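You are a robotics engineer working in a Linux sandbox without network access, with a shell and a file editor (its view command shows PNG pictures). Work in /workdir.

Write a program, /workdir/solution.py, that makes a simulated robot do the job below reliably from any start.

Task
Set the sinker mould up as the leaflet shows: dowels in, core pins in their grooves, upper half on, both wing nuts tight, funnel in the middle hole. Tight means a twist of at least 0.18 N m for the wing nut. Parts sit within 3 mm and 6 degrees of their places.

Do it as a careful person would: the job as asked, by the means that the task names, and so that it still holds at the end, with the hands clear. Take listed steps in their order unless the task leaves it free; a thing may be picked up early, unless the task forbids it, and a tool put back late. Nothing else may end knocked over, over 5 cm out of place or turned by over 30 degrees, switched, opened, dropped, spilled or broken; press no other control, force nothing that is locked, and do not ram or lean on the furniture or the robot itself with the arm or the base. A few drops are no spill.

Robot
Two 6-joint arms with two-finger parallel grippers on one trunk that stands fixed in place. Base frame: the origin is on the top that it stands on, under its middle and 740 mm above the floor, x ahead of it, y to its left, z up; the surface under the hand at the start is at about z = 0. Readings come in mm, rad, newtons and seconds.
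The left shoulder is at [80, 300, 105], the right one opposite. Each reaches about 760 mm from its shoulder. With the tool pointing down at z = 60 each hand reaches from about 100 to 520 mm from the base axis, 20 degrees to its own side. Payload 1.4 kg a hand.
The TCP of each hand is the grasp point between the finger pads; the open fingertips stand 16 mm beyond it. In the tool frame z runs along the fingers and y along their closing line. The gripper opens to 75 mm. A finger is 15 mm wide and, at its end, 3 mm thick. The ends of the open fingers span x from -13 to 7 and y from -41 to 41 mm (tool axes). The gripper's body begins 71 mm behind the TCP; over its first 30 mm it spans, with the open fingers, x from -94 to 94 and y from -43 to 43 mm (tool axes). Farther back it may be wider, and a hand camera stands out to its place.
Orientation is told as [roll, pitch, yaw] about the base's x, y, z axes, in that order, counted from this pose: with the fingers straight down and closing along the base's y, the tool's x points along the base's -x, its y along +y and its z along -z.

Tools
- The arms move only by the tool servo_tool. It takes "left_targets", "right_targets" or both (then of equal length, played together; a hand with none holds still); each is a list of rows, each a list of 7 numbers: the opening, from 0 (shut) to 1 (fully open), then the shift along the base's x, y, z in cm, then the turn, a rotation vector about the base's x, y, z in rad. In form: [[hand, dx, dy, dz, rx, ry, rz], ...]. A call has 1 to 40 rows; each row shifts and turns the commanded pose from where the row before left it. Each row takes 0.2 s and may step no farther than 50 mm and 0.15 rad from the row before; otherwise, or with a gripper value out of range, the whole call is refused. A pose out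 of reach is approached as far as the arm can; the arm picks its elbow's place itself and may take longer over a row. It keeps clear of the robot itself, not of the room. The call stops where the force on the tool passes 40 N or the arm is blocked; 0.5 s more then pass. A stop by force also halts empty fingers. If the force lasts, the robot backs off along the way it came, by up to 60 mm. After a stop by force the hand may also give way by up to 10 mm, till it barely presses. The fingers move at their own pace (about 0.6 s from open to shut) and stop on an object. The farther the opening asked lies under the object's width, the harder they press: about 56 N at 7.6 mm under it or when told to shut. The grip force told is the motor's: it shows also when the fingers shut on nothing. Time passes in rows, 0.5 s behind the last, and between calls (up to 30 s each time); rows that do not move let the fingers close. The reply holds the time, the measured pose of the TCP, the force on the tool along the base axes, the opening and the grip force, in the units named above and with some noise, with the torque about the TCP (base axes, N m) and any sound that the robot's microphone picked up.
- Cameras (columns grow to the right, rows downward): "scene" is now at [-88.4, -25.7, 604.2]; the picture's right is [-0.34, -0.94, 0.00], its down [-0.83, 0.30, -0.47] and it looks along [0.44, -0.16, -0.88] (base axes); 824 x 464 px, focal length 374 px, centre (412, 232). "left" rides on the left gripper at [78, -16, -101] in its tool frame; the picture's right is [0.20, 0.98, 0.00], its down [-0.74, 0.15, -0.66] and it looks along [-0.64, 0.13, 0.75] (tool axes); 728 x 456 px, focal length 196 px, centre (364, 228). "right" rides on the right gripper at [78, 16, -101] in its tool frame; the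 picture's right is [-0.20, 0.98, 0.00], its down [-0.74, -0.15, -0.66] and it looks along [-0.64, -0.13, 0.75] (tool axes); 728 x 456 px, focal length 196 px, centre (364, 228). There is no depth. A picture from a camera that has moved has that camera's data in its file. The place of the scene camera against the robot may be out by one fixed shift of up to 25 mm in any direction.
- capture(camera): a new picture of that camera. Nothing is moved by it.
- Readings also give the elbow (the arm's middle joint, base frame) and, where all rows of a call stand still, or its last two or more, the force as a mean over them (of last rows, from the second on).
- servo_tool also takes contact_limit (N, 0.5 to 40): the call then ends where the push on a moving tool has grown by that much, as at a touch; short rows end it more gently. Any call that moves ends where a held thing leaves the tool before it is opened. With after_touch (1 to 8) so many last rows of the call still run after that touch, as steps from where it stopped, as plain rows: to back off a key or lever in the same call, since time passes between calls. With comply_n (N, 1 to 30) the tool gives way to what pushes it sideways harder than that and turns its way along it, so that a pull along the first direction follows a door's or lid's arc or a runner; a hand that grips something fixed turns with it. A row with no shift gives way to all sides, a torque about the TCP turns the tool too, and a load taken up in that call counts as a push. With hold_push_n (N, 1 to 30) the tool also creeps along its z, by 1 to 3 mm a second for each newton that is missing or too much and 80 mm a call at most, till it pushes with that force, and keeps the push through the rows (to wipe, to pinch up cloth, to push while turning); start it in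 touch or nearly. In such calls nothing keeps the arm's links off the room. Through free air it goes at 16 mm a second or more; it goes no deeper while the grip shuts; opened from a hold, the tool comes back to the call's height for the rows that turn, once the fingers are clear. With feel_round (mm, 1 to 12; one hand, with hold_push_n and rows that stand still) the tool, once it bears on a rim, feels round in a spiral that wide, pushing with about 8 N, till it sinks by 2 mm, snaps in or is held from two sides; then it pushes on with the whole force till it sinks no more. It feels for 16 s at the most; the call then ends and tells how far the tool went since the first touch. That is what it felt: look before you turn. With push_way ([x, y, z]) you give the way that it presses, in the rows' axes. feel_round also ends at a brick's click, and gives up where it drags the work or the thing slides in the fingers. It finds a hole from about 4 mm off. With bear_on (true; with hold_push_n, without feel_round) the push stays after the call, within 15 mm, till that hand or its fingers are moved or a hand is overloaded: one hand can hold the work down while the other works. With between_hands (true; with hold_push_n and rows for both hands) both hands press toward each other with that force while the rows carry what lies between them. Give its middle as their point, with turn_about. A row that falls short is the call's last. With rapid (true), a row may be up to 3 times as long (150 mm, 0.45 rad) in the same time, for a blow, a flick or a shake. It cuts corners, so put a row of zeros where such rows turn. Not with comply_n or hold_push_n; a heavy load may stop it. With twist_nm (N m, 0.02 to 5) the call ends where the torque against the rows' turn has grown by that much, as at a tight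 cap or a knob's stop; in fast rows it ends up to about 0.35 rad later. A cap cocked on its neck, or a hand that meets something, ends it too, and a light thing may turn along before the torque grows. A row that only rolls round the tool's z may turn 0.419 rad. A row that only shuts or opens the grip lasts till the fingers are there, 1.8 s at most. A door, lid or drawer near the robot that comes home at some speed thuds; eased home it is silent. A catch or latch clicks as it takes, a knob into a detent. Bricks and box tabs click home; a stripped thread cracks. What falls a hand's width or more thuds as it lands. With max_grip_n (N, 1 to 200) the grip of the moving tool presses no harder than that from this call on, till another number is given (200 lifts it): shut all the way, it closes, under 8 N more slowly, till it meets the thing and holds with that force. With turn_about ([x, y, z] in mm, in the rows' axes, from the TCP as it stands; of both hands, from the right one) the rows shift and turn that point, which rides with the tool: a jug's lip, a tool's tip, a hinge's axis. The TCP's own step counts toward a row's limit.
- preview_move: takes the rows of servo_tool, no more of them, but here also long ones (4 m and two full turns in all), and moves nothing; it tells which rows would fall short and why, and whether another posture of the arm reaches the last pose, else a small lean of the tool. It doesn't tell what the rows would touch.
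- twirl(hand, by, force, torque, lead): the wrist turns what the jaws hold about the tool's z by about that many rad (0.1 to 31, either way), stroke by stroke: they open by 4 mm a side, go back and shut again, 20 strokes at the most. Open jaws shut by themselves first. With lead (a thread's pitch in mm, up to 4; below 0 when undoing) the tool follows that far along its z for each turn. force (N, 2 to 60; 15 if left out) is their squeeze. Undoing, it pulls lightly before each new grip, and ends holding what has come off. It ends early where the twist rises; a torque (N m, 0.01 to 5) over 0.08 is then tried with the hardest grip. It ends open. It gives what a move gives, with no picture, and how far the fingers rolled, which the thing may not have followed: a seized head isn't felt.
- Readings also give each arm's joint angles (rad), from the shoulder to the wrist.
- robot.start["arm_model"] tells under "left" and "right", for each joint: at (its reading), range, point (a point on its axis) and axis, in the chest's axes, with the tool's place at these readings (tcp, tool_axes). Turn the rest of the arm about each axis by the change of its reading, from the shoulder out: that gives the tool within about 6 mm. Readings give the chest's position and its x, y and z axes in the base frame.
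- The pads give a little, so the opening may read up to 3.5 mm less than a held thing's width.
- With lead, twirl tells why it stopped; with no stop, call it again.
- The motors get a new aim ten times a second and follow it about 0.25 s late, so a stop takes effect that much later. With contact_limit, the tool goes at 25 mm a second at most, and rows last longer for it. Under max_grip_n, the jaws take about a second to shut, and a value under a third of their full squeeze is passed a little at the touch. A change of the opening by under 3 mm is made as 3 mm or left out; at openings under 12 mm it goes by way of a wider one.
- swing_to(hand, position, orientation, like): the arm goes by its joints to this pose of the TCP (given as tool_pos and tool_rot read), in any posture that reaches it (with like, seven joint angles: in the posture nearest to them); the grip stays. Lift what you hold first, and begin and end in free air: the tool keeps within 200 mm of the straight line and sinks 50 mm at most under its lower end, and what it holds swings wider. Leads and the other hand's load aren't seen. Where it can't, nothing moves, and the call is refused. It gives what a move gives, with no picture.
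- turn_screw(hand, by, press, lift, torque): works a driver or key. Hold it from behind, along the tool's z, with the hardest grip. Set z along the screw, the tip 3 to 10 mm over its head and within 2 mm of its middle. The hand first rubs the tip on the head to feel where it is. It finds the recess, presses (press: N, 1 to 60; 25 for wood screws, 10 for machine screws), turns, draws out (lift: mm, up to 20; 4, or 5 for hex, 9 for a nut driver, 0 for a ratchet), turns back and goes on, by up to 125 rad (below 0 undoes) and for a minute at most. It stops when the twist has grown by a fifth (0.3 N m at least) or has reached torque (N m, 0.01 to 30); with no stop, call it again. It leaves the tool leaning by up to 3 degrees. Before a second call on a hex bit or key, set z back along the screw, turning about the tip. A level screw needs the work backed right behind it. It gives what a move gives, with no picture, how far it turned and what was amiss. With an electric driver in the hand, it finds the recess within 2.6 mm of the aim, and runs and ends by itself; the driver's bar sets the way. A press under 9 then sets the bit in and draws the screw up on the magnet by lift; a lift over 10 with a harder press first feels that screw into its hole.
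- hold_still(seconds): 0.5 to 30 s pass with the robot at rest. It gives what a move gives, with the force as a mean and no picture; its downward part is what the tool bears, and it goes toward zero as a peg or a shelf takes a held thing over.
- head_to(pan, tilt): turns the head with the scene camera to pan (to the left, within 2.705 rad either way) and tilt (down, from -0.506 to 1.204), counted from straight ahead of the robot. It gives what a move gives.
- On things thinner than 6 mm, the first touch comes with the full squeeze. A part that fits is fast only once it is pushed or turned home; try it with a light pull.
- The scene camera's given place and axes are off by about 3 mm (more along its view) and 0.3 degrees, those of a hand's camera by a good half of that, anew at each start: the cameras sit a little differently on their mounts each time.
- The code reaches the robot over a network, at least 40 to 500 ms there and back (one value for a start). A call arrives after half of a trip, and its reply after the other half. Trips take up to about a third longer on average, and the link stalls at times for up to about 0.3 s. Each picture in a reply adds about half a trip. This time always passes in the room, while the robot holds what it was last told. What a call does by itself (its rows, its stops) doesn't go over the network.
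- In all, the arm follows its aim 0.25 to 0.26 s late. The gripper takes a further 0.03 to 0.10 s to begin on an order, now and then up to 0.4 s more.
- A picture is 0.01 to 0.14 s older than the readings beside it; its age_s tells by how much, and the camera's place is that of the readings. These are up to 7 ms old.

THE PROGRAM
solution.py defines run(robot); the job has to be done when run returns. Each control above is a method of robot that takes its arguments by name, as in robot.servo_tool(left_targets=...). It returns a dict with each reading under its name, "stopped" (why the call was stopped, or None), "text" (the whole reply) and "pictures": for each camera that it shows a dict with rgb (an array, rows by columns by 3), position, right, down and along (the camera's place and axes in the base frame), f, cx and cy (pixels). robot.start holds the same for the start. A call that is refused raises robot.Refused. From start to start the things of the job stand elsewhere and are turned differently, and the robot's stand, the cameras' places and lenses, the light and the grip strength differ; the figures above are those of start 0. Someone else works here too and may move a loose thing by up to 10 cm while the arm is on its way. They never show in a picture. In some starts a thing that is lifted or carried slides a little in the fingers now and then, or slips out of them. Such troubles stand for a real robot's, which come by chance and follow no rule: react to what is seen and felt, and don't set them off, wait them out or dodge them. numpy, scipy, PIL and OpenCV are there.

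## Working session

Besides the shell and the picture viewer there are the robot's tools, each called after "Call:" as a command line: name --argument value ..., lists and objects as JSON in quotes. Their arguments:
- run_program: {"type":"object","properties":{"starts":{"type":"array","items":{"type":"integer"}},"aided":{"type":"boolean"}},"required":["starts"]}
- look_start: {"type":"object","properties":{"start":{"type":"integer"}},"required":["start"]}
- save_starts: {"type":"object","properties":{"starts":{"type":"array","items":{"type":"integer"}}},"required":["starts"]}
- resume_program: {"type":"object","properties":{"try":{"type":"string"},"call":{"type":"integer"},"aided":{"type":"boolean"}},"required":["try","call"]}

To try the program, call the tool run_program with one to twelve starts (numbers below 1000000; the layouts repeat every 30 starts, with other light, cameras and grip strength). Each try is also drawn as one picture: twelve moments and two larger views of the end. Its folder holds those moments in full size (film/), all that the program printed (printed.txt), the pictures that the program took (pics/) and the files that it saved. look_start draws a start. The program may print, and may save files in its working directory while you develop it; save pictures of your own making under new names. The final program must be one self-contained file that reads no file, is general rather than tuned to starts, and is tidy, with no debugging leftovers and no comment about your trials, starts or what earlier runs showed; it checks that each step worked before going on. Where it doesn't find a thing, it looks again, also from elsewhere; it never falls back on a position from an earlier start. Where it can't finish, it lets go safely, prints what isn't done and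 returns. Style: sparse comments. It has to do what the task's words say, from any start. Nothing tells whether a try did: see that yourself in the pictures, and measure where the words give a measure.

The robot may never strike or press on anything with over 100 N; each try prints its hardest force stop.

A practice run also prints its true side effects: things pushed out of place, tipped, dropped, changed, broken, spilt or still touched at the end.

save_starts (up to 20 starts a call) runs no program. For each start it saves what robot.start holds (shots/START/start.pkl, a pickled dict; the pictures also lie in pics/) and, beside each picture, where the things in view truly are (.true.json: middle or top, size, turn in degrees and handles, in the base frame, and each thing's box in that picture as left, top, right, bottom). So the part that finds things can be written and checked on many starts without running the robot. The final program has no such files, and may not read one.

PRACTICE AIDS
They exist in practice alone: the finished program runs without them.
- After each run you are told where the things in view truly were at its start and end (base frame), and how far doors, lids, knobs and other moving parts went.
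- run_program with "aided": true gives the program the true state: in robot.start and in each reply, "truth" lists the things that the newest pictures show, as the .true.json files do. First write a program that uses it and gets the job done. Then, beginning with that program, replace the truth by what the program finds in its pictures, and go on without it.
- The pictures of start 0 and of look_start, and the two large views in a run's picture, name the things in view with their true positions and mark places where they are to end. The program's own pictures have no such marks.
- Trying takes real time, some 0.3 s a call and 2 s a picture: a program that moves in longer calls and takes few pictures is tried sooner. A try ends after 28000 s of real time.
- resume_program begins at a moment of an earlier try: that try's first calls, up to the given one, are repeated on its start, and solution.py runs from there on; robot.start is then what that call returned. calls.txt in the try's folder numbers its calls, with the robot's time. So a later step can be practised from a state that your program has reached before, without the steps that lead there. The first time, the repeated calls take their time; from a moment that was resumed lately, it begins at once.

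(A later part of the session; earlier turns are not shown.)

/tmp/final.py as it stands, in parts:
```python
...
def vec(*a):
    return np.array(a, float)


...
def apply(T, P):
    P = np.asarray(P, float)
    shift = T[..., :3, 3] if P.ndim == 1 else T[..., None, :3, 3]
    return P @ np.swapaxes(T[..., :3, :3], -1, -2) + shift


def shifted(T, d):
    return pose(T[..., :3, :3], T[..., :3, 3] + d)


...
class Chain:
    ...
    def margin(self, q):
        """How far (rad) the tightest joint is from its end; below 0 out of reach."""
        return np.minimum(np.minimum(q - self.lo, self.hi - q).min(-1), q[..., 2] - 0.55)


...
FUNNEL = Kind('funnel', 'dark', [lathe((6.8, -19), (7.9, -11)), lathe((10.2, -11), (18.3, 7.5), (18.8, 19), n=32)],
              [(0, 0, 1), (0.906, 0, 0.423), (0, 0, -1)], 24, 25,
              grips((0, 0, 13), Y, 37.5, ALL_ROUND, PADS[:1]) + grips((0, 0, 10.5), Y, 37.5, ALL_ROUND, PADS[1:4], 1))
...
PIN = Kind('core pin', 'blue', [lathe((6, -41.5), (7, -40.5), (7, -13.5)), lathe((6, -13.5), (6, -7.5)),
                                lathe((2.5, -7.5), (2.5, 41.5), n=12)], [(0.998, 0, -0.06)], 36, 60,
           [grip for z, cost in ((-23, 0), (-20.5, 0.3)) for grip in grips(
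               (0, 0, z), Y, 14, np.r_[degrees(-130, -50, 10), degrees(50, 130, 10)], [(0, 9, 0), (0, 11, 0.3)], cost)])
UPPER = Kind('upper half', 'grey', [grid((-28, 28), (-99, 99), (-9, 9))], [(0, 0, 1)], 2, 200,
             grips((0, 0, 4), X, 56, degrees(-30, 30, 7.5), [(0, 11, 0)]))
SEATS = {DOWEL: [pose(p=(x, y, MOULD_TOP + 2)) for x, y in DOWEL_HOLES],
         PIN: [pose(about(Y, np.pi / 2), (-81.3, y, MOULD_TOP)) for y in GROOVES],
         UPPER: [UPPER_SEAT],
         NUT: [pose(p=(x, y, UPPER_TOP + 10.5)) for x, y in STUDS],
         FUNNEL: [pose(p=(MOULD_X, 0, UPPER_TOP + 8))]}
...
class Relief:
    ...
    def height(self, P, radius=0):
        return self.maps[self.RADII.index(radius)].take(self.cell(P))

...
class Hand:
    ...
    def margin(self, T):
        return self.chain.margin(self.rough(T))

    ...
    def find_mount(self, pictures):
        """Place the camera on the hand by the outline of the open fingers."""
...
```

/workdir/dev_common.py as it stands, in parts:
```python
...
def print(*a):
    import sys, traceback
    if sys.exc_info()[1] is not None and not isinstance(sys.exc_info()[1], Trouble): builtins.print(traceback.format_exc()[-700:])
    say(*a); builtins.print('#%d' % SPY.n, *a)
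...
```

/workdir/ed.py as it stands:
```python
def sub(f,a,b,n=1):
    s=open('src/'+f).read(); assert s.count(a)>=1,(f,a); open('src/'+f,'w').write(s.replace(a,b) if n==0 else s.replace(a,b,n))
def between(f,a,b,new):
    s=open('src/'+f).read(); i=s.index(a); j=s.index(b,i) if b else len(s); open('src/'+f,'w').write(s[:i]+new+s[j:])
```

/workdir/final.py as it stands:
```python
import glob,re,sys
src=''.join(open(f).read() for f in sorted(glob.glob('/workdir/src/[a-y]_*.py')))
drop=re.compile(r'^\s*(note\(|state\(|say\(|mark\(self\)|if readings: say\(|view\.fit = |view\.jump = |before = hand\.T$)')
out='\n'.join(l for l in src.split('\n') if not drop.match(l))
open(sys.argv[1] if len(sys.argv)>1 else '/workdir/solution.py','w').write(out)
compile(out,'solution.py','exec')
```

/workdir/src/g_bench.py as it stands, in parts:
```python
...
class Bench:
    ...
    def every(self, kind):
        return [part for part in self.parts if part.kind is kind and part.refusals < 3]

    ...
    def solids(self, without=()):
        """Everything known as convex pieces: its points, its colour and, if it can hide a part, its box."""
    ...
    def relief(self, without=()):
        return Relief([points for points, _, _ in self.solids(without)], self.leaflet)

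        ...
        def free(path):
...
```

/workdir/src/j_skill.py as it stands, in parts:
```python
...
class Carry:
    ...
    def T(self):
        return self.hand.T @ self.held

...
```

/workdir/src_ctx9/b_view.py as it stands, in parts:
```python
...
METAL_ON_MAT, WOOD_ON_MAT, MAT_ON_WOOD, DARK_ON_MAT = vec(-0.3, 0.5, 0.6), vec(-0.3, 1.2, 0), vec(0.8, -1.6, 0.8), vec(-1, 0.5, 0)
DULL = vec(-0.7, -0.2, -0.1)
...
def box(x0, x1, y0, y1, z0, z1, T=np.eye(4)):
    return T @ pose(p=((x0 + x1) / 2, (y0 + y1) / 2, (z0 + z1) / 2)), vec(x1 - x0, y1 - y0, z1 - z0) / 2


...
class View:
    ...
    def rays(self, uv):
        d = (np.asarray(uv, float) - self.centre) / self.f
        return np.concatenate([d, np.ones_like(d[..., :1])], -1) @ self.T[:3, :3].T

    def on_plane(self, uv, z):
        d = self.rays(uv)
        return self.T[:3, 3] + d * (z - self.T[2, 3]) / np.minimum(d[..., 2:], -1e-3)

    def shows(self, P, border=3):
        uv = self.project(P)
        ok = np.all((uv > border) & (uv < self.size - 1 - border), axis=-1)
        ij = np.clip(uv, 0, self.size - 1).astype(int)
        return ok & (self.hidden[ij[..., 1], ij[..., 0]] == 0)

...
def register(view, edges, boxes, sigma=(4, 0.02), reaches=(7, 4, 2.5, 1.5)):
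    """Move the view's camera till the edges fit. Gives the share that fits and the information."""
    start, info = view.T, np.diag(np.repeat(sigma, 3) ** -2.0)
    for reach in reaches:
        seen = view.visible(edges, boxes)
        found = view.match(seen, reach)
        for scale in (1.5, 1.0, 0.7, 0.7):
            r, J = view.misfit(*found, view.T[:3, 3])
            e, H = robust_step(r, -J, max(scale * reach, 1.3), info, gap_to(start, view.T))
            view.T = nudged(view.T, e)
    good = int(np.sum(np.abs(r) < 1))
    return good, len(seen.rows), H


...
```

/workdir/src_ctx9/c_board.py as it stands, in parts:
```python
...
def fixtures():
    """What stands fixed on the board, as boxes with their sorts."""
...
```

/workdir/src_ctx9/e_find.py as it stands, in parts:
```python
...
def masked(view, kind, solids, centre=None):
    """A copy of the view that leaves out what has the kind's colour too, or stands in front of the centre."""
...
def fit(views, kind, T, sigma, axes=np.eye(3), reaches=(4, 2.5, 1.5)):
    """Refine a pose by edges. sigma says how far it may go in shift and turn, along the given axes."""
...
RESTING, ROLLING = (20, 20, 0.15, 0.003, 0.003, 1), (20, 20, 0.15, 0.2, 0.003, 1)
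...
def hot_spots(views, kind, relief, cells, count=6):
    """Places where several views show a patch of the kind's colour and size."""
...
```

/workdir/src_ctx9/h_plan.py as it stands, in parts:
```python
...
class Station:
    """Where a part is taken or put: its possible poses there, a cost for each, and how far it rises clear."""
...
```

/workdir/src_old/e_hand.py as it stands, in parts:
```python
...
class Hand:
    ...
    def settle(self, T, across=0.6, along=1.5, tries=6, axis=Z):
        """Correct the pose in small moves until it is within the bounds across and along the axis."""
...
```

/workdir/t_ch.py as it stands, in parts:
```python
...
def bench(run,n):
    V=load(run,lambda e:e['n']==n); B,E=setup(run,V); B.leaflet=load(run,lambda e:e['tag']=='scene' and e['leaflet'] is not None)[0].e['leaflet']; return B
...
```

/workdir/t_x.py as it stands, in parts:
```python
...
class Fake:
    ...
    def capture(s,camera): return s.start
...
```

```bash
cd /workdir && cat dev_common.py lib.py | head -120; grep -n "\.gap\b" src/b_view.py src/e_find.py src/i_eyes.py; awk 'length>120{print FILENAME": "FNR": "length}' src/*.py
```

```text
import pickle, time, builtins
OUT = []
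PROFILE = False
cv2.setNumThreads(1)
CAP = 1700
def say(*a):
    OUT.append(' '.join(str(x) for x in a))
def print(*a):
    import sys, traceback
    if sys.exc_info()[1] is not None and not isinstance(sys.exc_info()[1], Trouble): builtins.print(traceback.format_exc()[-700:])
    say(*a); builtins.print('#%d' % SPY.n, *a)
np.set_printoptions(precision=2, suppress=True, linewidth=170)
DEG = vec(1, 1, 1, 57.3, 57.3, 57.3)
LOG = []
NAMES = {'funnel': 'pouring funnel', 'wing nut': 'wing nut', 'dowel': 'steel dowel', 'core pin': 'core pin', 'upper half': 'upper mould half'}
class Spy:
    def __init__(self, robot):
        self.r, self.start, self.Refused, self.truth, self.n = robot, robot.start, robot.Refused, robot.start.get('truth', []), 0
        b = [t for t in self.truth if t['name'] == 'casting board']
        self.b = vec(*b[0]['centre'][:2], 0) if b else np.zeros(3)
    def __getattr__(self, name):
        def call(**kw):
            self.n += 1
            if self.n > CAP: raise RuntimeError('cap')
            r = getattr(self.r, name)(**kw)
            if name == 'capture': self.truth = r.get('truth', [])
            else:
                for l in r['text'].split('\n'):
                    if 'out of reach' in l: say('   #%d' % self.n, 'REACH', l[:10], l[-90:])
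                if r.get('stopped') or 'sound' in r['text'].lower() or 'heard' in r['text'].lower(): say('   #%d' % self.n, name, 'STOP', r.get('stopped'), [l for l in r['text'].split('\n') if 'sound' in l.lower() or 'heard' in l.lower()])
            return r
        return call
    def true(self, kind, p):
        c = [t for t in self.truth if t['name'] == NAMES[kind.name]]
        if not c: return None
        t = min(c, key=lambda t: norm(vec(*t['centre']) - self.b - p))
        return vec(*t['centre']) - self.b, t['tilt'], t['yaw']
SPY = None
def spy(robot):
    global SPY
    SPY = Spy(robot)
    return SPY
def flush():
    with open('log.pkl', 'ab') as f:
        while LOG: pickle.dump(LOG.pop(0), f)
def keep(view, tag='', **kw):
    flush()
    ok, jpg = cv2.imencode('.png', view.picture['rgb'])
    LOG.append(dict(pic=dict(view.picture, rgb=None), png=jpg, T=view.T, tool=view.tool, gap=getattr(view, 'gap', 0), tag=tag, n=SPY.n,
                    truth=[dict(t, centre=vec(*t['centre']) - SPY.b) for t in SPY.truth],
                    gains=view.rgb.sum((0, 1)) / view.picture['rgb'].sum((0, 1)), hidden=np.packbits(view.hidden > 0), **kw))
_look, _over = Bench.look, Bench.overview
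def look(self, hand, *a, **k):
    v = _look(self, hand, *a, **k); keep(v, hand.side, parts=[(p.kind.name, p.T) for p in self.parts], fit=v.fit, jump=v.jump)
    if norm(v.jump[:3]) > 3 and len(hand.sightings) > 4 or v.doubt > 1.9: say('#%d' % SPY.n, 'JUMP', hand.side, (v.jump * DEG).round(1), v.fit, '%.1f' % v.doubt)
    return v
def over(self):
    v = _over(self); keep(v, 'scene', base=self.base, leaflet=self.leaflet); return v
Bench.look, Bench.overview = look, over
def tilt(T): return np.degrees(np.arccos(np.clip(T[2, 2], -1, 1)))
def note(what, part, score=0, T=None, *more):
    if T is None: return say('#%d' % SPY.n, what, part.kind.name, 'none')
    t = SPY.true(part.kind, T[:3, 3])
    say('#%d' % SPY.n, what, part.kind.name, '%.2f' % score, T[:3, 3].round(1), 't%.0f' % tilt(T), '' if t is None else '| err %s t%s' % ((T[:3, 3] - t[0]).round(1), t[1]), *more)
def save():
    flush(); open('notes.txt', 'w').write('\n'.join(OUT) + '\n')
def state(tag, h, T=None):
    say('#%d' % SPY.n, tag, h.side[0], h.T[:3, 3].round(1) if T is None else (gap_to(T, h.T) * DEG).round(1), 'F', h.force.round(1), 'M', h.torque, 'gap', h.gap)
def show(T):
    return '%d,%d,%d y%d p%d r%d' % (*T[:3, 3], np.degrees(np.arctan2(-T[0, 1], T[1, 1])), np.degrees(np.arcsin(-T[2, 0])), np.degrees(np.arcsin(T[2, 1])))
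def mark(c):
    LOG[-1].update(held=c.held, kind=c.kind.name, carry=id(c), width=c.move.width)
_run = run
def run(robot):
    robot = spy(robot)
    import cProfile, pstats, resource
    pr = cProfile.Profile(time.process_time) if PROFILE else None
    try:
        pr.runcall(_run, robot) if pr else _run(robot)
    except Exception:
        import traceback; t = traceback.format_exc(); print('cap' if t.endswith('cap\n') else t[-600:])
    finally:
        say('RSS', resource.getrusage(0).ru_maxrss // 1000, 'CPU', int(time.process_time()))
        if pr: pr.dump_stats('prof.out')
        save()
import glob,pickle
for f in sorted(glob.glob('/workdir/src/[a-y]_*.py')): exec(compile(open(f).read(),f,'exec'))
np.set_printoptions(precision=2,suppress=True,linewidth=170)
DEG=vec(1,1,1,57.3,57.3,57.3)
from mont import mont
def views(run,tag=None):
    out=[]
    for e in pickle.load(open(f'/workdir/runs/{run}/log.pkl','rb')):
        if tag is not None and not e['tag'].startswith(tag): continue
        v=View(e["pic"],e["T"]);v.rgb*=np.float32(e.get("gains",1));v.e=e;v.tool=e['tool'];v.gap=e['gap']
        if e['tool'] is not None: v.hide_hand(e['tool'],e['gap'])
        out.append(v)
    return out
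def ortho(v,T,half,res=.1,grid=5,gamma=.8):
    a,b=np.meshgrid(np.arange(-half[0],half[0],res),np.arange(half[1],-half[1],-res))
    im=sample(v.e['pic']['rgb'].astype('f4'),v.project(apply(T,np.stack([a,b,a*0],-1))))
    im=(255*np.clip(im[:,:,::-1]/255,0,1)**gamma).astype(np.uint8).copy()
    for t in np.arange(-200,200,grid):
        for u in np.arange(-200,200,grid): cv2.circle(im,(int((t+half[0])/res),int((half[1]-u)/res)),1 if t and u else 2,(0,255,0),-1)
    return im
def zoom(v,P,r=40,k=5,marks=(),gamma=.8):
    c=np.round(v.project(vec(*P))).astype(int)
    M=np.array([[k,0,(r-c[0])*k+(k-1)/2],[0,k,(r-c[1])*k+(k-1)/2]],float)
    im=cv2.warpAffine((255*(v.e['pic']['rgb'][:,:,::-1]/255.)**gamma).astype(np.uint8),M,(2*r*k,2*r*k),flags=cv2.INTER_CUBIC)
    for i,m in enumerate(marks):
        for u in v.project(m): cv2.circle(im,tuple(np.clip(np.round((M@[*u,1])*16),-1e6,1e6).astype(int)),14,[(0,255,0),(255,0,255),(255,255,0)][i%3],-1,cv2.LINE_AA,4)
    return im[::-1,::-1].copy() if v.tool is not None else im
def entries(run):
    with open(f'/workdir/runs/{run}/log.pkl','rb') as f:
        while True:
            try: e=pickle.load(f)
            except EOFError: return
            yield from (e if isinstance(e,list) else [e])
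src/b_view.py:134:        self.tool, self.gap = tool, gap
src/i_eyes.py:156:            hand.find_mount([(bench.robot.capture(camera=hand.side)['pictures'][hand.side], hand.gap) for _ in range(2)])
src/b_view.py: 5: 130
src/c_board.py: 48: 124
src/c_board.py: 51: 127
src/e_find.py: 70: 124
src/e_find.py: 212: 122
src/e_find.py: 239: 121
src/g_bench.py: 96: 121
src/g_bench.py: 102: 122
src/g_bench.py: 114: 125
src/g_bench.py: 115: 124
src/h_plan.py: 35: 122
src/h_plan.py: 46: 123
src/h_plan.py: 75: 123
src/h_plan.py: 89: 122
src/h_plan.py: 239: 124
src/i_eyes.py: 7: 127
src/i_eyes.py: 49: 121
src/i_eyes.py: 63: 124
src/i_eyes.py: 91: 126
src/i_eyes.py: 140: 122
src/i_eyes.py: 156: 121
src/j_skill.py: 80: 152
src/j_skill.py: 236: 123
src/j_skill.py: 274: 123
src/k_job.py: 82: 174
```

```bash
cd /workdir && python3 - <<'E'
from ed import *
between('b_view.py',"    def on_plane(self, uv, z):","    def shows(","")
import re
s=open('final.py').read()
s=s.replace("open(sys.argv[1]","""for a,b in [("self.T, self.tool, self.maps, self.whole = T, None, {}, self","self.T, self.maps, self.whole = T, {}, self"),
            ("        self.tool, self.gap = tool, gap\\n",""),
            ("view.T, view.tool = self.T @ self.mount, self.T","view.T = self.T @ self.mount")]:
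    assert out.count(a)==1,a
    out=out.replace(a,b)
open(sys.argv[1]""")
open('final.py','w').write(s)
E
python3 final.py; grep -n "rays(" solution.py; awk 'length>120{print FNR": "$0}' solution.py
```

```text
265:    def rays(self, uv):
166: METAL_ON_MAT, WOOD_ON_MAT, MAT_ON_WOOD, DARK_ON_MAT = vec(-0.3, 0.5, 0.6), vec(-0.3, 1.2, 0), vec(0.8, -1.6, 0.8), vec(-1, 0.5, 0)
430:     wood = [box(-150, 150, -265, 265, -20, BOARD_TOP), box(50, 100, -210, -160, 0, 25.9), box(-105, -65, -235, -145, 0, 24)]
433:     wood += [box(30, 100, y - 3, y + 3, 0, 21) for y in (-66, 66)] + [box(-8, -2, y - 3, y + 3, 0, 21.5) for y in (-165, -232)]
665:     return np.vstack([points[depth < 0], points[a] + (points[b] - points[a]) * (depth[a] / (depth[a] - depth[b]))[:, None]])
807:         ranked.append(((coverage if kind is FUNNEL else agreement)(views, kind, T) + 0.05 * (sigma is RESTING), T, sigma))
834:     sizes = {DOWEL: ((28, 5), (8, 7)), NUT: ((9, 10),), FUNNEL: ((18, 15), (32, 15)), PIN: ((8, 8),), UPPER: ((18, 30),)}
1155:         solids = [(corners(solid), *(('grey', None) if sort == 'stud' else (sort, solid))) for solid, sort in fixtures()]
1161:                     solids.append((apply(part.T, piece), colour, box(*np.c_[piece.min(0), piece.max(0)].ravel(), part.T)))
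1173:         faces = [(apply(part.T, grid((-26, 26), (-70, 70), [9])), 'bright', None) for part in self.every(UPPER) if part.done]
1174:         return ([] if self.leaflet is None else [(apply(self.leaflet, sheet), 'grey', None)]) + self.solids(without) + faces
1315:     margin = np.min([hand.margin(T[k]), hand.margin(shifted(T[k], lift * Z)) + 0.02, hand.margin(backed(T[k])) + 0.04], 0)
1326:     tight = 0.5 * ramp(room[0], 3.5, 0.8) + vec(1.5, 0.6, 0.3) @ (room[1:4] < 0.8) + 3 * (on_way < 2) + 5 * (room[4] < -60)
1355:     level = np.all(abs(relief.height(ring, 11) - P[:, 2:]) < 0.5, 1) & np.all(abs(relief.height(ring) - P[:, 2:]) < 0.5, 1)
1369:     """Stations where the part may be set down and taken anew. Let go a little aslant, some parts settle by themselves."""
1519:         station = Station(kind, shifted(T, {PIN: -2 * X, UPPER: -Z, FUNNEL: -Z}[kind]), 40 if kind is UPPER else 20, rest=T)
1528: MORE_LOOKS = [(x, y, turn) for x in (-170, -50, 70, 150) for y in (-340, -230, -120, 0, 120, 230, 340) for turn in (-0.8, 0.8)]
1570:         for spot in hot_spots([masked(view, kind, solids) for view in views], kind, relief, cells, len(SEATS[kind]) + 4):
1584:         """The score and pose that suit the part's views best. A pin in the closed mould can only slide along its groove."""
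1611:         """Refine a part's pose with one more picture; it must still be there. A doubt once proved idle isn't raised again."""
1658:         """Look round, first near the given place, till all parts of the kind are known. The hands keep high meanwhile."""
1674:             hand.find_mount([(bench.robot.capture(camera=hand.side)['pictures'][hand.side], hand.gap) for _ in range(2)])
1903:         """The hand's yaw at which the pads meet the wing tips, with a long stroke ahead and the wings leading a little."""
1939:         """Turn as far as the wrist goes. True once the nut is tight. The arm's own drag is measured while it runs free."""
```

```bash
cd /workdir && python3 - <<'E'
from ed import *
between('b_view.py',"    def rays(self, uv):","    def shows(","")
sub('b_view.py',"METAL_ON_MAT, WOOD_ON_MAT, MAT_ON_WOOD, DARK_ON_MAT = vec(-0.3, 0.5, 0.6), vec(-0.3, 1.2, 0), vec(0.8, -1.6, 0.8), vec(-1, 0.5, 0)\nDULL = vec(-0.7, -0.2, -0.1)",
"METAL_ON_MAT, WOOD_ON_MAT, DARK_ON_MAT = vec(-0.3, 0.5, 0.6), vec(-0.3, 1.2, 0), vec(-1, 0.5, 0)\nMAT_ON_WOOD, DULL = vec(0.8, -1.6, 0.8), vec(-0.7, -0.2, -0.1)")
sub('c_board.py',"box(50, 100, -210, -160, 0, 25.9), box(-105, -65, -235, -145, 0, 24)]","box(50, 100, -210, -160, 0, 25.9),\n            box(-105, -65, -235, -145, 0, 24)]")
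sub('c_board.py',"for y in (-66, 66)] + [box(-8, -2,","for y in (-66, 66)]\n    wood += [box(-8, -2,")
sub('e_find.py',"    return np.vstack([points[depth < 0], points[a] + (points[b] - points[a]) * (depth[a] / (depth[a] - depth[b]))[:, None]])",
"    cuts = points[a] + (points[b] - points[a]) * (depth[a] / (depth[a] - depth[b]))[:, None]\n    return np.vstack([points[depth < 0], cuts])")
sub('e_find.py',"        ranked.append(((coverage if kind is FUNNEL else agreement)(views, kind, T) + 0.05 * (sigma is RESTING), T, sigma))",
"        score = (coverage if kind is FUNNEL else agreement)(views, kind, T)\n        ranked.append((score + 0.05 * (sigma is RESTING), T, sigma))")
sub('e_find.py',"FUNNEL: ((18, 15), (32, 15)), PIN:","FUNNEL: ((18, 15), (32, 15)),\n             PIN:")
sub('g_bench.py',"(sort, solid))) for solid, sort in fixtures()]","(sort, solid)))\n                  for solid, sort in fixtures()]")
sub('g_bench.py',"                    solids.append((apply(part.T, piece), colour, box(*np.c_[piece.min(0), piece.max(0)].ravel(), part.T)))",
"                    bounds = box(*np.c_[piece.min(0), piece.max(0)].ravel(), part.T)\n                    solids.append((apply(part.T, piece), colour, bounds))")
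sub('g_bench.py',"'bright', None) for part in self.every(UPPER) if part.done]","'bright', None)\n                 for part in self.every(UPPER) if part.done]")
sub('g_bench.py',"        return ([] if self.leaflet is None else [(apply(self.leaflet, sheet), 'grey', None)]) + self.solids(without) + faces",
"        behind = [] if self.leaflet is None else [(apply(self.leaflet, sheet), 'grey', None)]\n        return behind + self.solids(without) + faces")
sub('h_plan.py',"hand.margin(shifted(T[k], lift * Z)) + 0.02, hand.margin(","hand.margin(shifted(T[k], lift * Z)) + 0.02,\n                     hand.margin(")
sub('h_plan.py'," @ (room[1:4] < 0.8) + 3 * (on_way < 2) + 5 * (room[4] < -60)"," @ (room[1:4] < 0.8)\n    tight += 3 * (on_way < 2) + 5 * (room[4] < -60)")
sub('h_plan.py',"    level = np.all(abs(relief.height(ring, 11) - P[:, 2:]) < 0.5, 1) & np.all(abs(relief.height(ring) - P[:, 2:]) < 0.5, 1)",
"    level = np.all([abs(relief.height(ring, radius) - P[:, 2:]) < 0.5 for radius in (0, 11)], (0, 2))")
sub('h_plan.py',"Stations where the part may be set down and taken anew. Let go a little aslant, some parts settle by themselves.","Stations where the part may be set down and taken anew. Let go a little aslant, some parts settle.")
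sub('h_plan.py',"        station = Station(kind, shifted(T, {PIN: -2 * X, UPPER: -Z, FUNNEL: -Z}[kind]), 40 if kind is UPPER else 20, rest=T)",
"        station = Station(kind, shifted(T, -2 * X if kind is PIN else -Z), 40 if kind is UPPER else 20, rest=T)")
sub('i_eyes.py',"MORE_LOOKS = [(x, y, turn) for x in (-170, -50, 70, 150) for y in (-340, -230, -120, 0, 120, 230, 340) for turn in (-0.8, 0.8)]",
"MORE_LOOKS = [(x, y, turn) for x in (-170, -50, 70, 150) for y in (-340, -230, -120, 0, 120, 230, 340)\n              for turn in (-0.8, 0.8)]")
sub('i_eyes.py',"        for spot in hot_spots([masked(view, kind, solids) for view in views], kind, relief, cells, len(SEATS[kind]) + 4):",
"        unexplained = [masked(view, kind, solids) for view in views]\n        for spot in hot_spots(unexplained, kind, relief, cells, len(SEATS[kind]) + 4):")
sub('i_eyes.py',"The score and pose that suit the part's views best. A pin in the closed mould can only slide along its groove.","The score and pose that suit the part's views best. A pin in the closed mould can only slide lengthwise.")
sub('i_eyes.py',"Refine a part's pose with one more picture; it must still be there. A doubt once proved idle isn't raised again.","Refine a part's pose with one more picture; it must still be there. No doubt is raised twice.")
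sub('i_eyes.py',"Look round, first near the given place, till all parts of the kind are known. The hands keep high meanwhile.","Look round from well above, first near the given place, till all parts of the kind are known.")
sub('i_eyes.py',"            hand.find_mount([(bench.robot.capture(camera=hand.side)['pictures'][hand.side], hand.gap) for _ in range(2)])",
"            pictures = [bench.robot.capture(camera=hand.side)['pictures'][hand.side] for _ in range(2)]\n            hand.find_mount([(picture, hand.gap) for picture in pictures])")
sub('j_skill.py',"The hand's yaw at which the pads meet the wing tips, with a long stroke ahead and the wings leading a little.","The yaw at which the pads meet the wing tips, with a long stroke ahead and the wings leading a little.")
sub('j_skill.py',"Turn as far as the wrist goes. True once the nut is tight. The arm's own drag is measured while it runs free.","Turn as far as the wrist goes. True once the nut is tight. The arm's drag is measured while it runs free.")
sub('b_view.py',"Move the view's camera till the edges fit. Gives the share that fits and the information.","Move the view's camera till the edges fit. Gives how many fit, how many are in view, and the information.")
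E
python3 final.py; awk 'length>120{print FNR": "$0}' solution.py; python3 -c "import solution; print('ok')"; cp solution.py final_v1.py
```

```text
ok
```

Call:
run_program --starts '[300,301,302,303,304,305,306]' --aided false

```text
start 300: the program ran to its end; ended at 1489 s after 806 calls; force stops 0; side effects: none; picture: runs/042_start300/film.png
truly, at the start (base frame, mm): core pin middle [267.0, 210.0, 28.0], turned -90.0 degrees; core pin middle [267.0, 160.0, 28.0], turned -90.0 degrees; core pin middle [382.0, 210.0, 28.0], turned -90.0 degrees; core pin middle [382.0, 160.0, 28.0], turned -90.0 degrees; steel dowel middle [355.0, -141.0, 28.0], turned 32.0 degrees; steel dowel middle [220.0, -281.0, 6.0], turned 180.0 degrees; upper mould half middle [405.0, 0.0, 30.0], turned -90.0 degrees; pouring funnel middle [306.0, -172.0, 33.0], turned 29.0 degrees; wing nut middle [357.0, -291.0, 8.0], turned -91.0 degrees; wing nut middle [299.0, -241.0, 22.0], turned -115.0 degrees; casting board middle [340.0, 0.0, 14.0], turned -90.0 degrees; sinker mould middle [266.0, 0.0, 49.0], turned -90.0 degrees; mould leaflet middle [622.0, -29.0, 133.0], turned -88.0 degrees
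truly, at the end (base frame, mm): core pin middle [259.0, 17.0, 52.0], turned -90.0 degrees; core pin middle [259.0, -49.0, 52.0], turned -90.0 degrees; core pin middle [259.0, 50.0, 52.0], turned -90.0 degrees; core pin middle [258.0, -16.0, 52.0], turned -90.0 degrees; steel dowel middle [264.0, 68.0, 54.0], turned -158.0 degrees; upper mould half middle [279.0, 1.0, 61.0], turned -90.0 degrees; pouring funnel middle [280.0, 1.0, 78.0], turned 80.0 degrees; wing nut middle [280.0, 85.0, 81.0], turned 113.0 degrees; wing nut middle [280.0, -85.0, 81.0], turned -156.0 degrees
The mould is set up.

start 301: the program ran to its end; ended at 1297 s after 644 calls; force stops 0; side effects: none; picture: runs/042_start301/film.png
truly, at the start (base frame, mm): core pin middle [217.0, 210.0, 28.0], turned -90.0 degrees; core pin middle [217.0, 160.0, 28.0], turned -90.0 degrees; core pin middle [332.0, 210.0, 28.0], turned -90.0 degrees; core pin middle [332.0, 160.0, 28.0], turned -90.0 degrees; steel dowel middle [398.0, -280.0, 14.0], turned -172.0 degrees; steel dowel middle [295.0, -134.0, 28.0], turned -177.0 degrees; upper mould half middle [355.0, 0.0, 30.0], turned -90.0 degrees; pouring funnel middle [271.0, -214.0, 33.0], turned -64.0 degrees; wing nut middle [419.0, -249.0, 22.0], turned 171.0 degrees; wing nut middle [126.0, -195.0, 8.0], turned -57.0 degrees; mould leaflet middle [565.0, 9.0, 133.0], turned -92.0 degrees; casting board middle [290.0, 0.0, 14.0], turned -90.0 degrees; sinker mould middle [216.0, 0.0, 49.0], turned -90.0 degrees
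truly, at the end (base frame, mm): core pin middle [209.0, 17.0, 52.0], turned -91.0 degrees; core pin middle [208.0, -49.0, 52.0], turned -90.0 degrees; core pin middle [209.0, 49.0, 52.0], turned -90.0 degrees; core pin middle [209.0, -16.0, 52.0], turned -91.0 degrees; upper mould half middle [230.0, 0.0, 61.0], turned -90.0 degrees; pouring funnel middle [271.0, -214.0, 33.0], turned -64.0 degrees; wing nut middle [230.0, -85.0, 81.0], turned -141.0 degrees; wing nut middle [126.0, -195.0, 8.0], turned -57.0 degrees
Setback: the dowel is not where it was.
Setback: no grip reaches the wing nut.
Setback: no grip reaches the wing nut.
Setback: the wing nut cannot be found.
Cannot go on: the wing nut cannot be found.
Not done: wing nut, funnel.

start 302: the program ran to its end; ended at 1200 s after 793 calls; force stops 0; side effects: none; picture: runs/042_start302/film.png
truly, at the start (base frame, mm): core pin middle [267.0, 210.0, 28.0], turned -90.0 degrees; core pin middle [267.0, 160.0, 28.0], turned -90.0 degrees; core pin middle [382.0, 210.0, 28.0], turned -90.0 degrees; core pin middle [382.0, 160.0, 28.0], turned -90.0 degrees; steel dowel middle [468.0, -141.0, 28.0], turned 94.0 degrees; steel dowel middle [437.0, -138.0, 28.0], turned 53.0 degrees; upper mould half middle [405.0, 0.0, 30.0], turned -90.0 degrees; pouring funnel middle [301.0, -241.0, 33.0], turned -50.0 degrees; wing nut middle [169.0, -120.0, 7.0], turned -139.0 degrees; wing nut middle [480.0, -196.0, 22.0], turned -8.0 degrees; casting board middle [340.0, 0.0, 14.0], turned -90.0 degrees; sinker mould middle [266.0, 0.0, 49.0], turned -90.0 degrees; mould leaflet middle [628.0, 27.0, 133.0], turned -89.0 degrees
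truly, at the end (base frame, mm): core pin middle [259.0, 16.0, 52.0], turned -89.0 degrees; core pin middle [258.0, -49.0, 52.0], turned -90.0 degrees; core pin middle [259.0, 49.0, 52.0], turned -90.0 degrees; core pin middle [259.0, -17.0, 52.0], turned -90.0 degrees; steel dowel middle [264.0, 68.0, 54.0], turned 78.0 degrees; upper mould half middle [279.0, -1.0, 61.0], turned -90.0 degrees; pouring funnel middle [279.0, 0.0, 78.0], turned -15.0 degrees; wing nut middle [280.0, -85.0, 81.0], turned -150.0 degrees; wing nut middle [280.0, 85.0, 81.0], turned 119.0 degrees
The mould is set up.

start 303: the program ran to its end; ended at 1427 s after 791 calls; force stops 0; side effects: none; picture: runs/042_start303/film.png
truly, at the start (base frame, mm): core pin middle [267.0, 260.0, 28.0], turned -90.0 degrees; core pin middle [267.0, 210.0, 28.0], turned -90.0 degrees; core pin middle [382.0, 260.0, 28.0], turned -90.0 degrees; core pin middle [382.0, 210.0, 28.0], turned -90.0 degrees; steel dowel middle [373.0, -245.0, 14.0], turned 123.0 degrees; steel dowel middle [461.0, -137.0, 28.0], turned 157.0 degrees; upper mould half middle [405.0, 50.0, 30.0], turned -90.0 degrees; pouring funnel middle [484.0, 14.0, 33.0], turned 164.0 degrees; wing nut middle [172.0, -104.0, 9.0], turned 4.0 degrees; wing nut middle [183.0, -218.0, 11.0], turned 176.0 degrees; casting board middle [340.0, 50.0, 14.0], turned -90.0 degrees; sinker mould middle [266.0, 50.0, 49.0], turned -90.0 degrees; mould leaflet middle [632.0, 61.0, 133.0], turned -90.0 degrees
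truly, at the end (base frame, mm): core pin middle [258.0, 67.0, 52.0], turned -90.0 degrees; core pin middle [259.0, 1.0, 52.0], turned -90.0 degrees; core pin middle [259.0, 100.0, 52.0], turned -90.0 degrees; core pin middle [259.0, 34.0, 52.0], turned -90.0 degrees; steel dowel middle [264.0, 118.0, 54.0], turned 71.0 degrees; steel dowel middle [296.0, -18.0, 54.0], turned -163.0 degrees; upper mould half middle [279.0, 51.0, 61.0], turned -90.0 degrees; pouring funnel middle [280.0, 51.0, 78.0], turned 15.0 degrees; wing nut middle [280.0, -35.0, 81.0], turned -144.0 degrees; wing nut middle [280.0, 135.0, 81.0], turned -124.0 degrees
The mould is set up.

start 304: the program ran to its end; ended at 1189 s after 748 calls; force stops 0; side effects: none; picture: runs/042_start304/film.png
truly, at the start (base frame, mm): core pin middle [267.0, 210.0, 28.0], turned -90.0 degrees; core pin middle [267.0, 160.0, 28.0], turned -90.0 degrees; core pin middle [382.0, 210.0, 28.0], turned -90.0 degrees; core pin middle [382.0, 160.0, 28.0], turned -90.0 degrees; steel dowel middle [500.0, -238.0, 14.0], turned -174.0 degrees; steel dowel middle [313.0, -242.0, 28.0], turned -21.0 degrees; upper mould half middle [405.0, 0.0, 30.0], turned -90.0 degrees; pouring funnel middle [281.0, -290.0, 19.0], turned 173.0 degrees; wing nut middle [479.0, -115.0, 22.0], turned -89.0 degrees; wing nut middle [416.0, -234.0, 22.0], turned -8.0 degrees; casting board middle [340.0, 0.0, 14.0], turned -90.0 degrees; sinker mould middle [266.0, 0.0, 49.0], turned -90.0 degrees; mould leaflet middle [618.0, 25.0, 133.0], turned -92.0 degrees
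truly, at the end (base frame, mm): core pin middle [259.0, 17.0, 52.0], turned -90.0 degrees; core pin middle [258.0, -50.0, 52.0], turned -90.0 degrees; core pin middle [259.0, 50.0, 52.0], turned -90.0 degrees; core pin middle [259.0, -16.0, 52.0], turned -91.0 degrees; steel dowel middle [264.0, 68.0, 54.0], turned 149.0 degrees; upper mould half middle [279.0, 0.0, 61.0], turned -90.0 degrees; pouring funnel middle [280.0, 0.0, 78.0], turned -166.0 degrees; wing nut middle [280.0, -85.0, 81.0], turned 27.0 degrees; wing nut middle [280.0, 85.0, 81.0], turned 110.0 degrees
The mould is set up.

start 305: the program ran to its end; ended at 1414 s after 732 calls; force stops 0; side effects: none; picture: runs/042_start305/film.png
truly, at the start (base frame, mm): core pin middle [267.0, 210.0, 28.0], turned -90.0 degrees; core pin middle [267.0, 160.0, 28.0], turned -90.0 degrees; core pin middle [382.0, 210.0, 28.0], turned -90.0 degrees; core pin middle [382.0, 160.0, 28.0], turned -90.0 degrees; steel dowel middle [169.0, -234.0, 14.0], turned -50.0 degrees; steel dowel middle [467.0, -180.0, 28.0], turned -78.0 degrees; upper mould half middle [405.0, 0.0, 30.0], turned -90.0 degrees; pouring funnel middle [388.0, -246.0, 33.0], turned 14.0 degrees; wing nut middle [241.0, -258.0, 22.0], turned -20.0 degrees; wing nut middle [163.0, -133.0, 8.0], turned 56.0 degrees; casting board middle [340.0, 0.0, 14.0], turned -90.0 degrees; sinker mould middle [266.0, 0.0, 49.0], turned -90.0 degrees; mould leaflet middle [613.0, -1.0, 133.0], turned -87.0 degrees
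truly, at the end (base frame, mm): core pin middle [258.0, 16.0, 52.0], turned -90.0 degrees; core pin middle [259.0, -50.0, 52.0], turned -90.0 degrees; core pin middle [259.0, 49.0, 52.0], turned -90.0 degrees; core pin middle [259.0, -17.0, 52.0], turned -90.0 degrees; steel dowel middle [264.0, 68.0, 54.0], turned 152.0 degrees; upper mould half middle [280.0, -1.0, 61.0], turned -90.0 degrees; pouring funnel middle [280.0, -1.0, 78.0], turned 41.0 degrees; wing nut middle [280.0, 85.0, 81.0], turned 119.0 degrees; wing nut middle [280.0, -85.0, 81.0], turned -152.0 degrees
The mould is set up.

start 306: the program ran to its end; ended at 1300 s after 705 calls; force stops 0; side effects: none; picture: runs/042_start306/film.png
truly, at the start (base frame, mm): core pin middle [267.0, 210.0, 28.0], turned -90.0 degrees; core pin middle [267.0, 160.0, 28.0], turned -90.0 degrees; core pin middle [382.0, 210.0, 28.0], turned -90.0 degrees; core pin middle [382.0, 160.0, 28.0], turned -90.0 degrees; steel dowel middle [165.0, -206.0, 14.0], turned 103.0 degrees; steel dowel middle [373.0, -284.0, 14.0], turned -7.0 degrees; upper mould half middle [405.0, 0.0, 30.0], turned -90.0 degrees; pouring funnel middle [296.0, -251.0, 33.0], turned 177.0 degrees; wing nut middle [475.0, -176.0, 22.0], turned -136.0 degrees; wing nut middle [486.0, -112.0, 22.0], turned -86.0 degrees; casting board middle [340.0, 0.0, 14.0], turned -90.0 degrees; sinker mould middle [266.0, 0.0, 49.0], turned -90.0 degrees; mould leaflet middle [618.0, -1.0, 133.0], turned -90.0 degrees
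truly, at the end (base frame, mm): core pin middle [259.0, 16.0, 52.0], turned -90.0 degrees; core pin middle [259.0, -50.0, 52.0], turned -90.0 degrees; core pin middle [259.0, 50.0, 52.0], turned -90.0 degrees; core pin middle [259.0, -17.0, 52.0], turned -90.0 degrees; steel dowel middle [264.0, 68.0, 54.0], turned -57.0 degrees; upper mould half middle [280.0, -1.0, 61.0], turned -90.0 degrees; pouring funnel middle [280.0, 0.0, 78.0], turned 109.0 degrees; wing nut middle [280.0, 85.0, 81.0], turned 121.0 degrees; wing nut middle [280.0, -85.0, 81.0], turned -153.0 degrees
The mould is set up.
```

View /workdir/runs/042_start301/film.png

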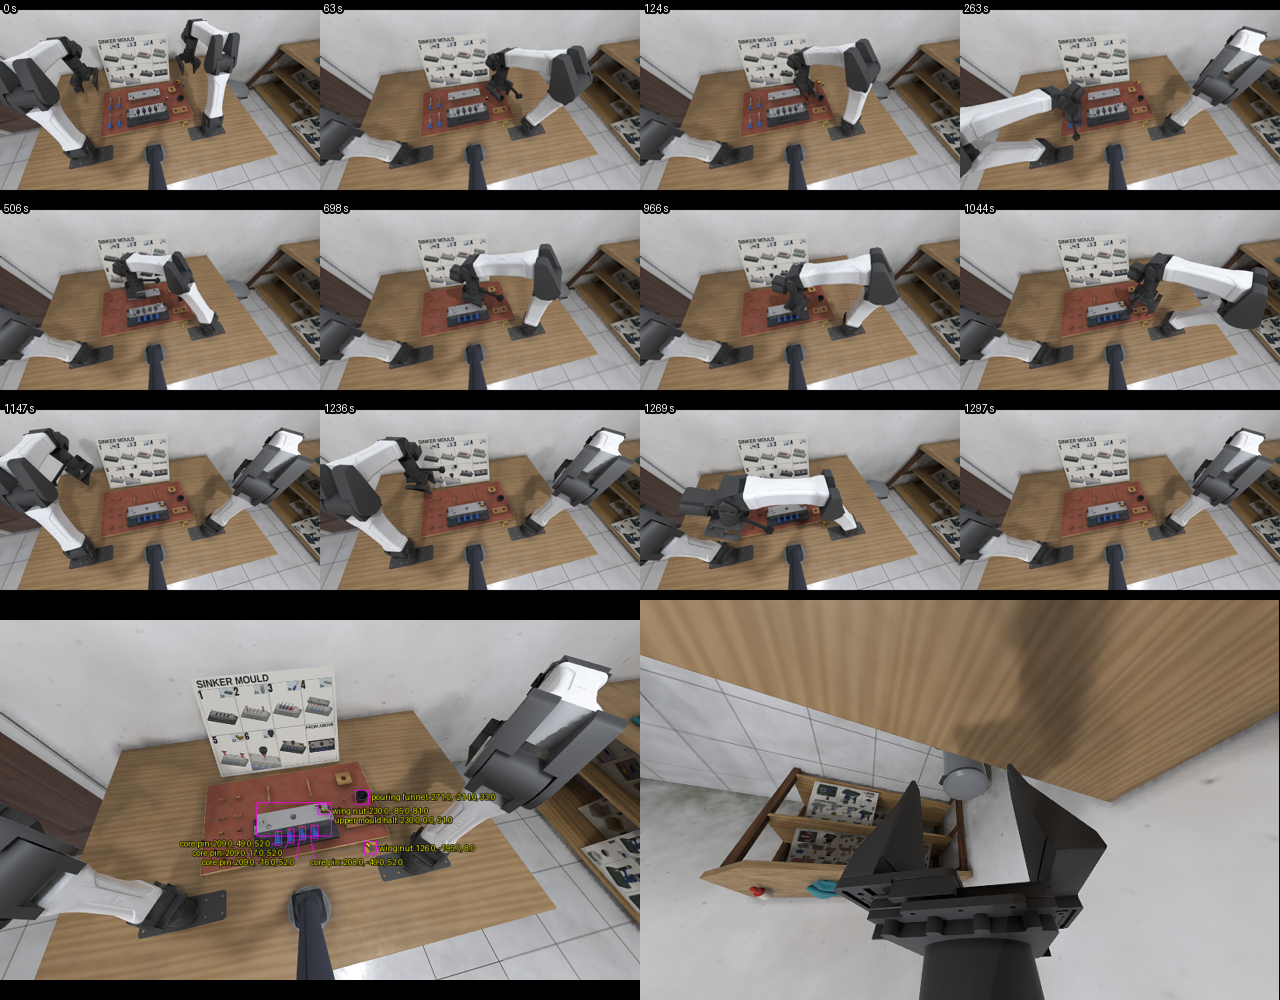

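```bash
cd /workdir && ls runs/042_start301 | head; ls runs/042_start301/pics | wc -l; tail -5 runs/042_start301/calls.txt | cut -c1-200; ls -d runs/*_start{1,31,61,91,121,151,181,211,241,271} 2>/dev/null; cat t_ch.py; cat f.sh
```

```text
calls.txt
film
film.png
pics
printed.txt
solution.py
446
640 1289.3 s capture
641 1291.0 s servo_tool
642 1292.2 s servo_tool
643 1293.6 s servo_tool
644 1297.0 s servo_tool
runs/002_start1
runs/011_start31
runs/024_start1
runs/030_start61
runs/041_start241
exec(open('t_x.py').read().split("if __name__")[0])
def show(T): return '%d,%d,%d y%d p%d r%d' % (*T[:3, 3], np.degrees(np.arctan2(-T[0, 1], T[1, 1])), np.degrees(np.arcsin(-T[2, 0])), np.degrees(np.arcsin(T[2, 1])))
def tilt(T): return np.degrees(np.arccos(np.clip(T[2,2],-1,1)))
def chain(B,part,seat,n=5):
    o=[]
    for _ in range(n):
        t0=time.time(); m=plan(B.hands,B.relief([part]),part.T,goal_station(B.hands,part.kind,seat),())
        if m is None: o.append('NONE'); break
        o.append('%.1f %s%d %s > %s t%d (%ds)'%(m.cost,m.hand.side[0],m.width,show(m.start@m.grip),show(m.end@m.grip),tilt(m.end),time.time()-t0))
        if m.station.final: break
        part.T=m.station.rest if m.station.kind is part.kind else shifted(m.end,-3*Z)
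    return '\n   '.join(o)
def bench(run,n):
    V=load(run,lambda e:e['n']==n); B,E=setup(run,V); B.leaflet=load(run,lambda e:e['tag']=='scene' and e['leaflet'] is not None)[0].e['leaflet']; return B
if __name__=='__main__':
    for k in (NUT,FUNNEL):
        r=k.rests[1]; ax=unit(np.cross(r[2,:3],Z)); print(k.name,tilt(r),tilt(r@pose(about(ax,.5))))
    B=bench('024_start0',44); p=min(B.every(DOWEL),key=lambda p:p.place[2]); print(p.place,chain(B,p,SEATS[DOWEL][1]))
    B=bench('024_start3',891); p=B.every(FUNNEL)[0]; print(p.place,chain(B,p,SEATS[FUNNEL][0]))
f () 
{ 
    awk -v a=$2 -v b=$3 '{ if (match($0,/#[0-9]+/)) n=substr($0,RSTART+1,RLENGTH-1)+0; if (n>=a && n<=b) print }' runs/$1/notes.txt | grep -v "JUMP\|twists" | sed 's/  */ /g; s/\[ /[/g; s/wing nut/nut/' | cut -c1-${4:-135}
}
```

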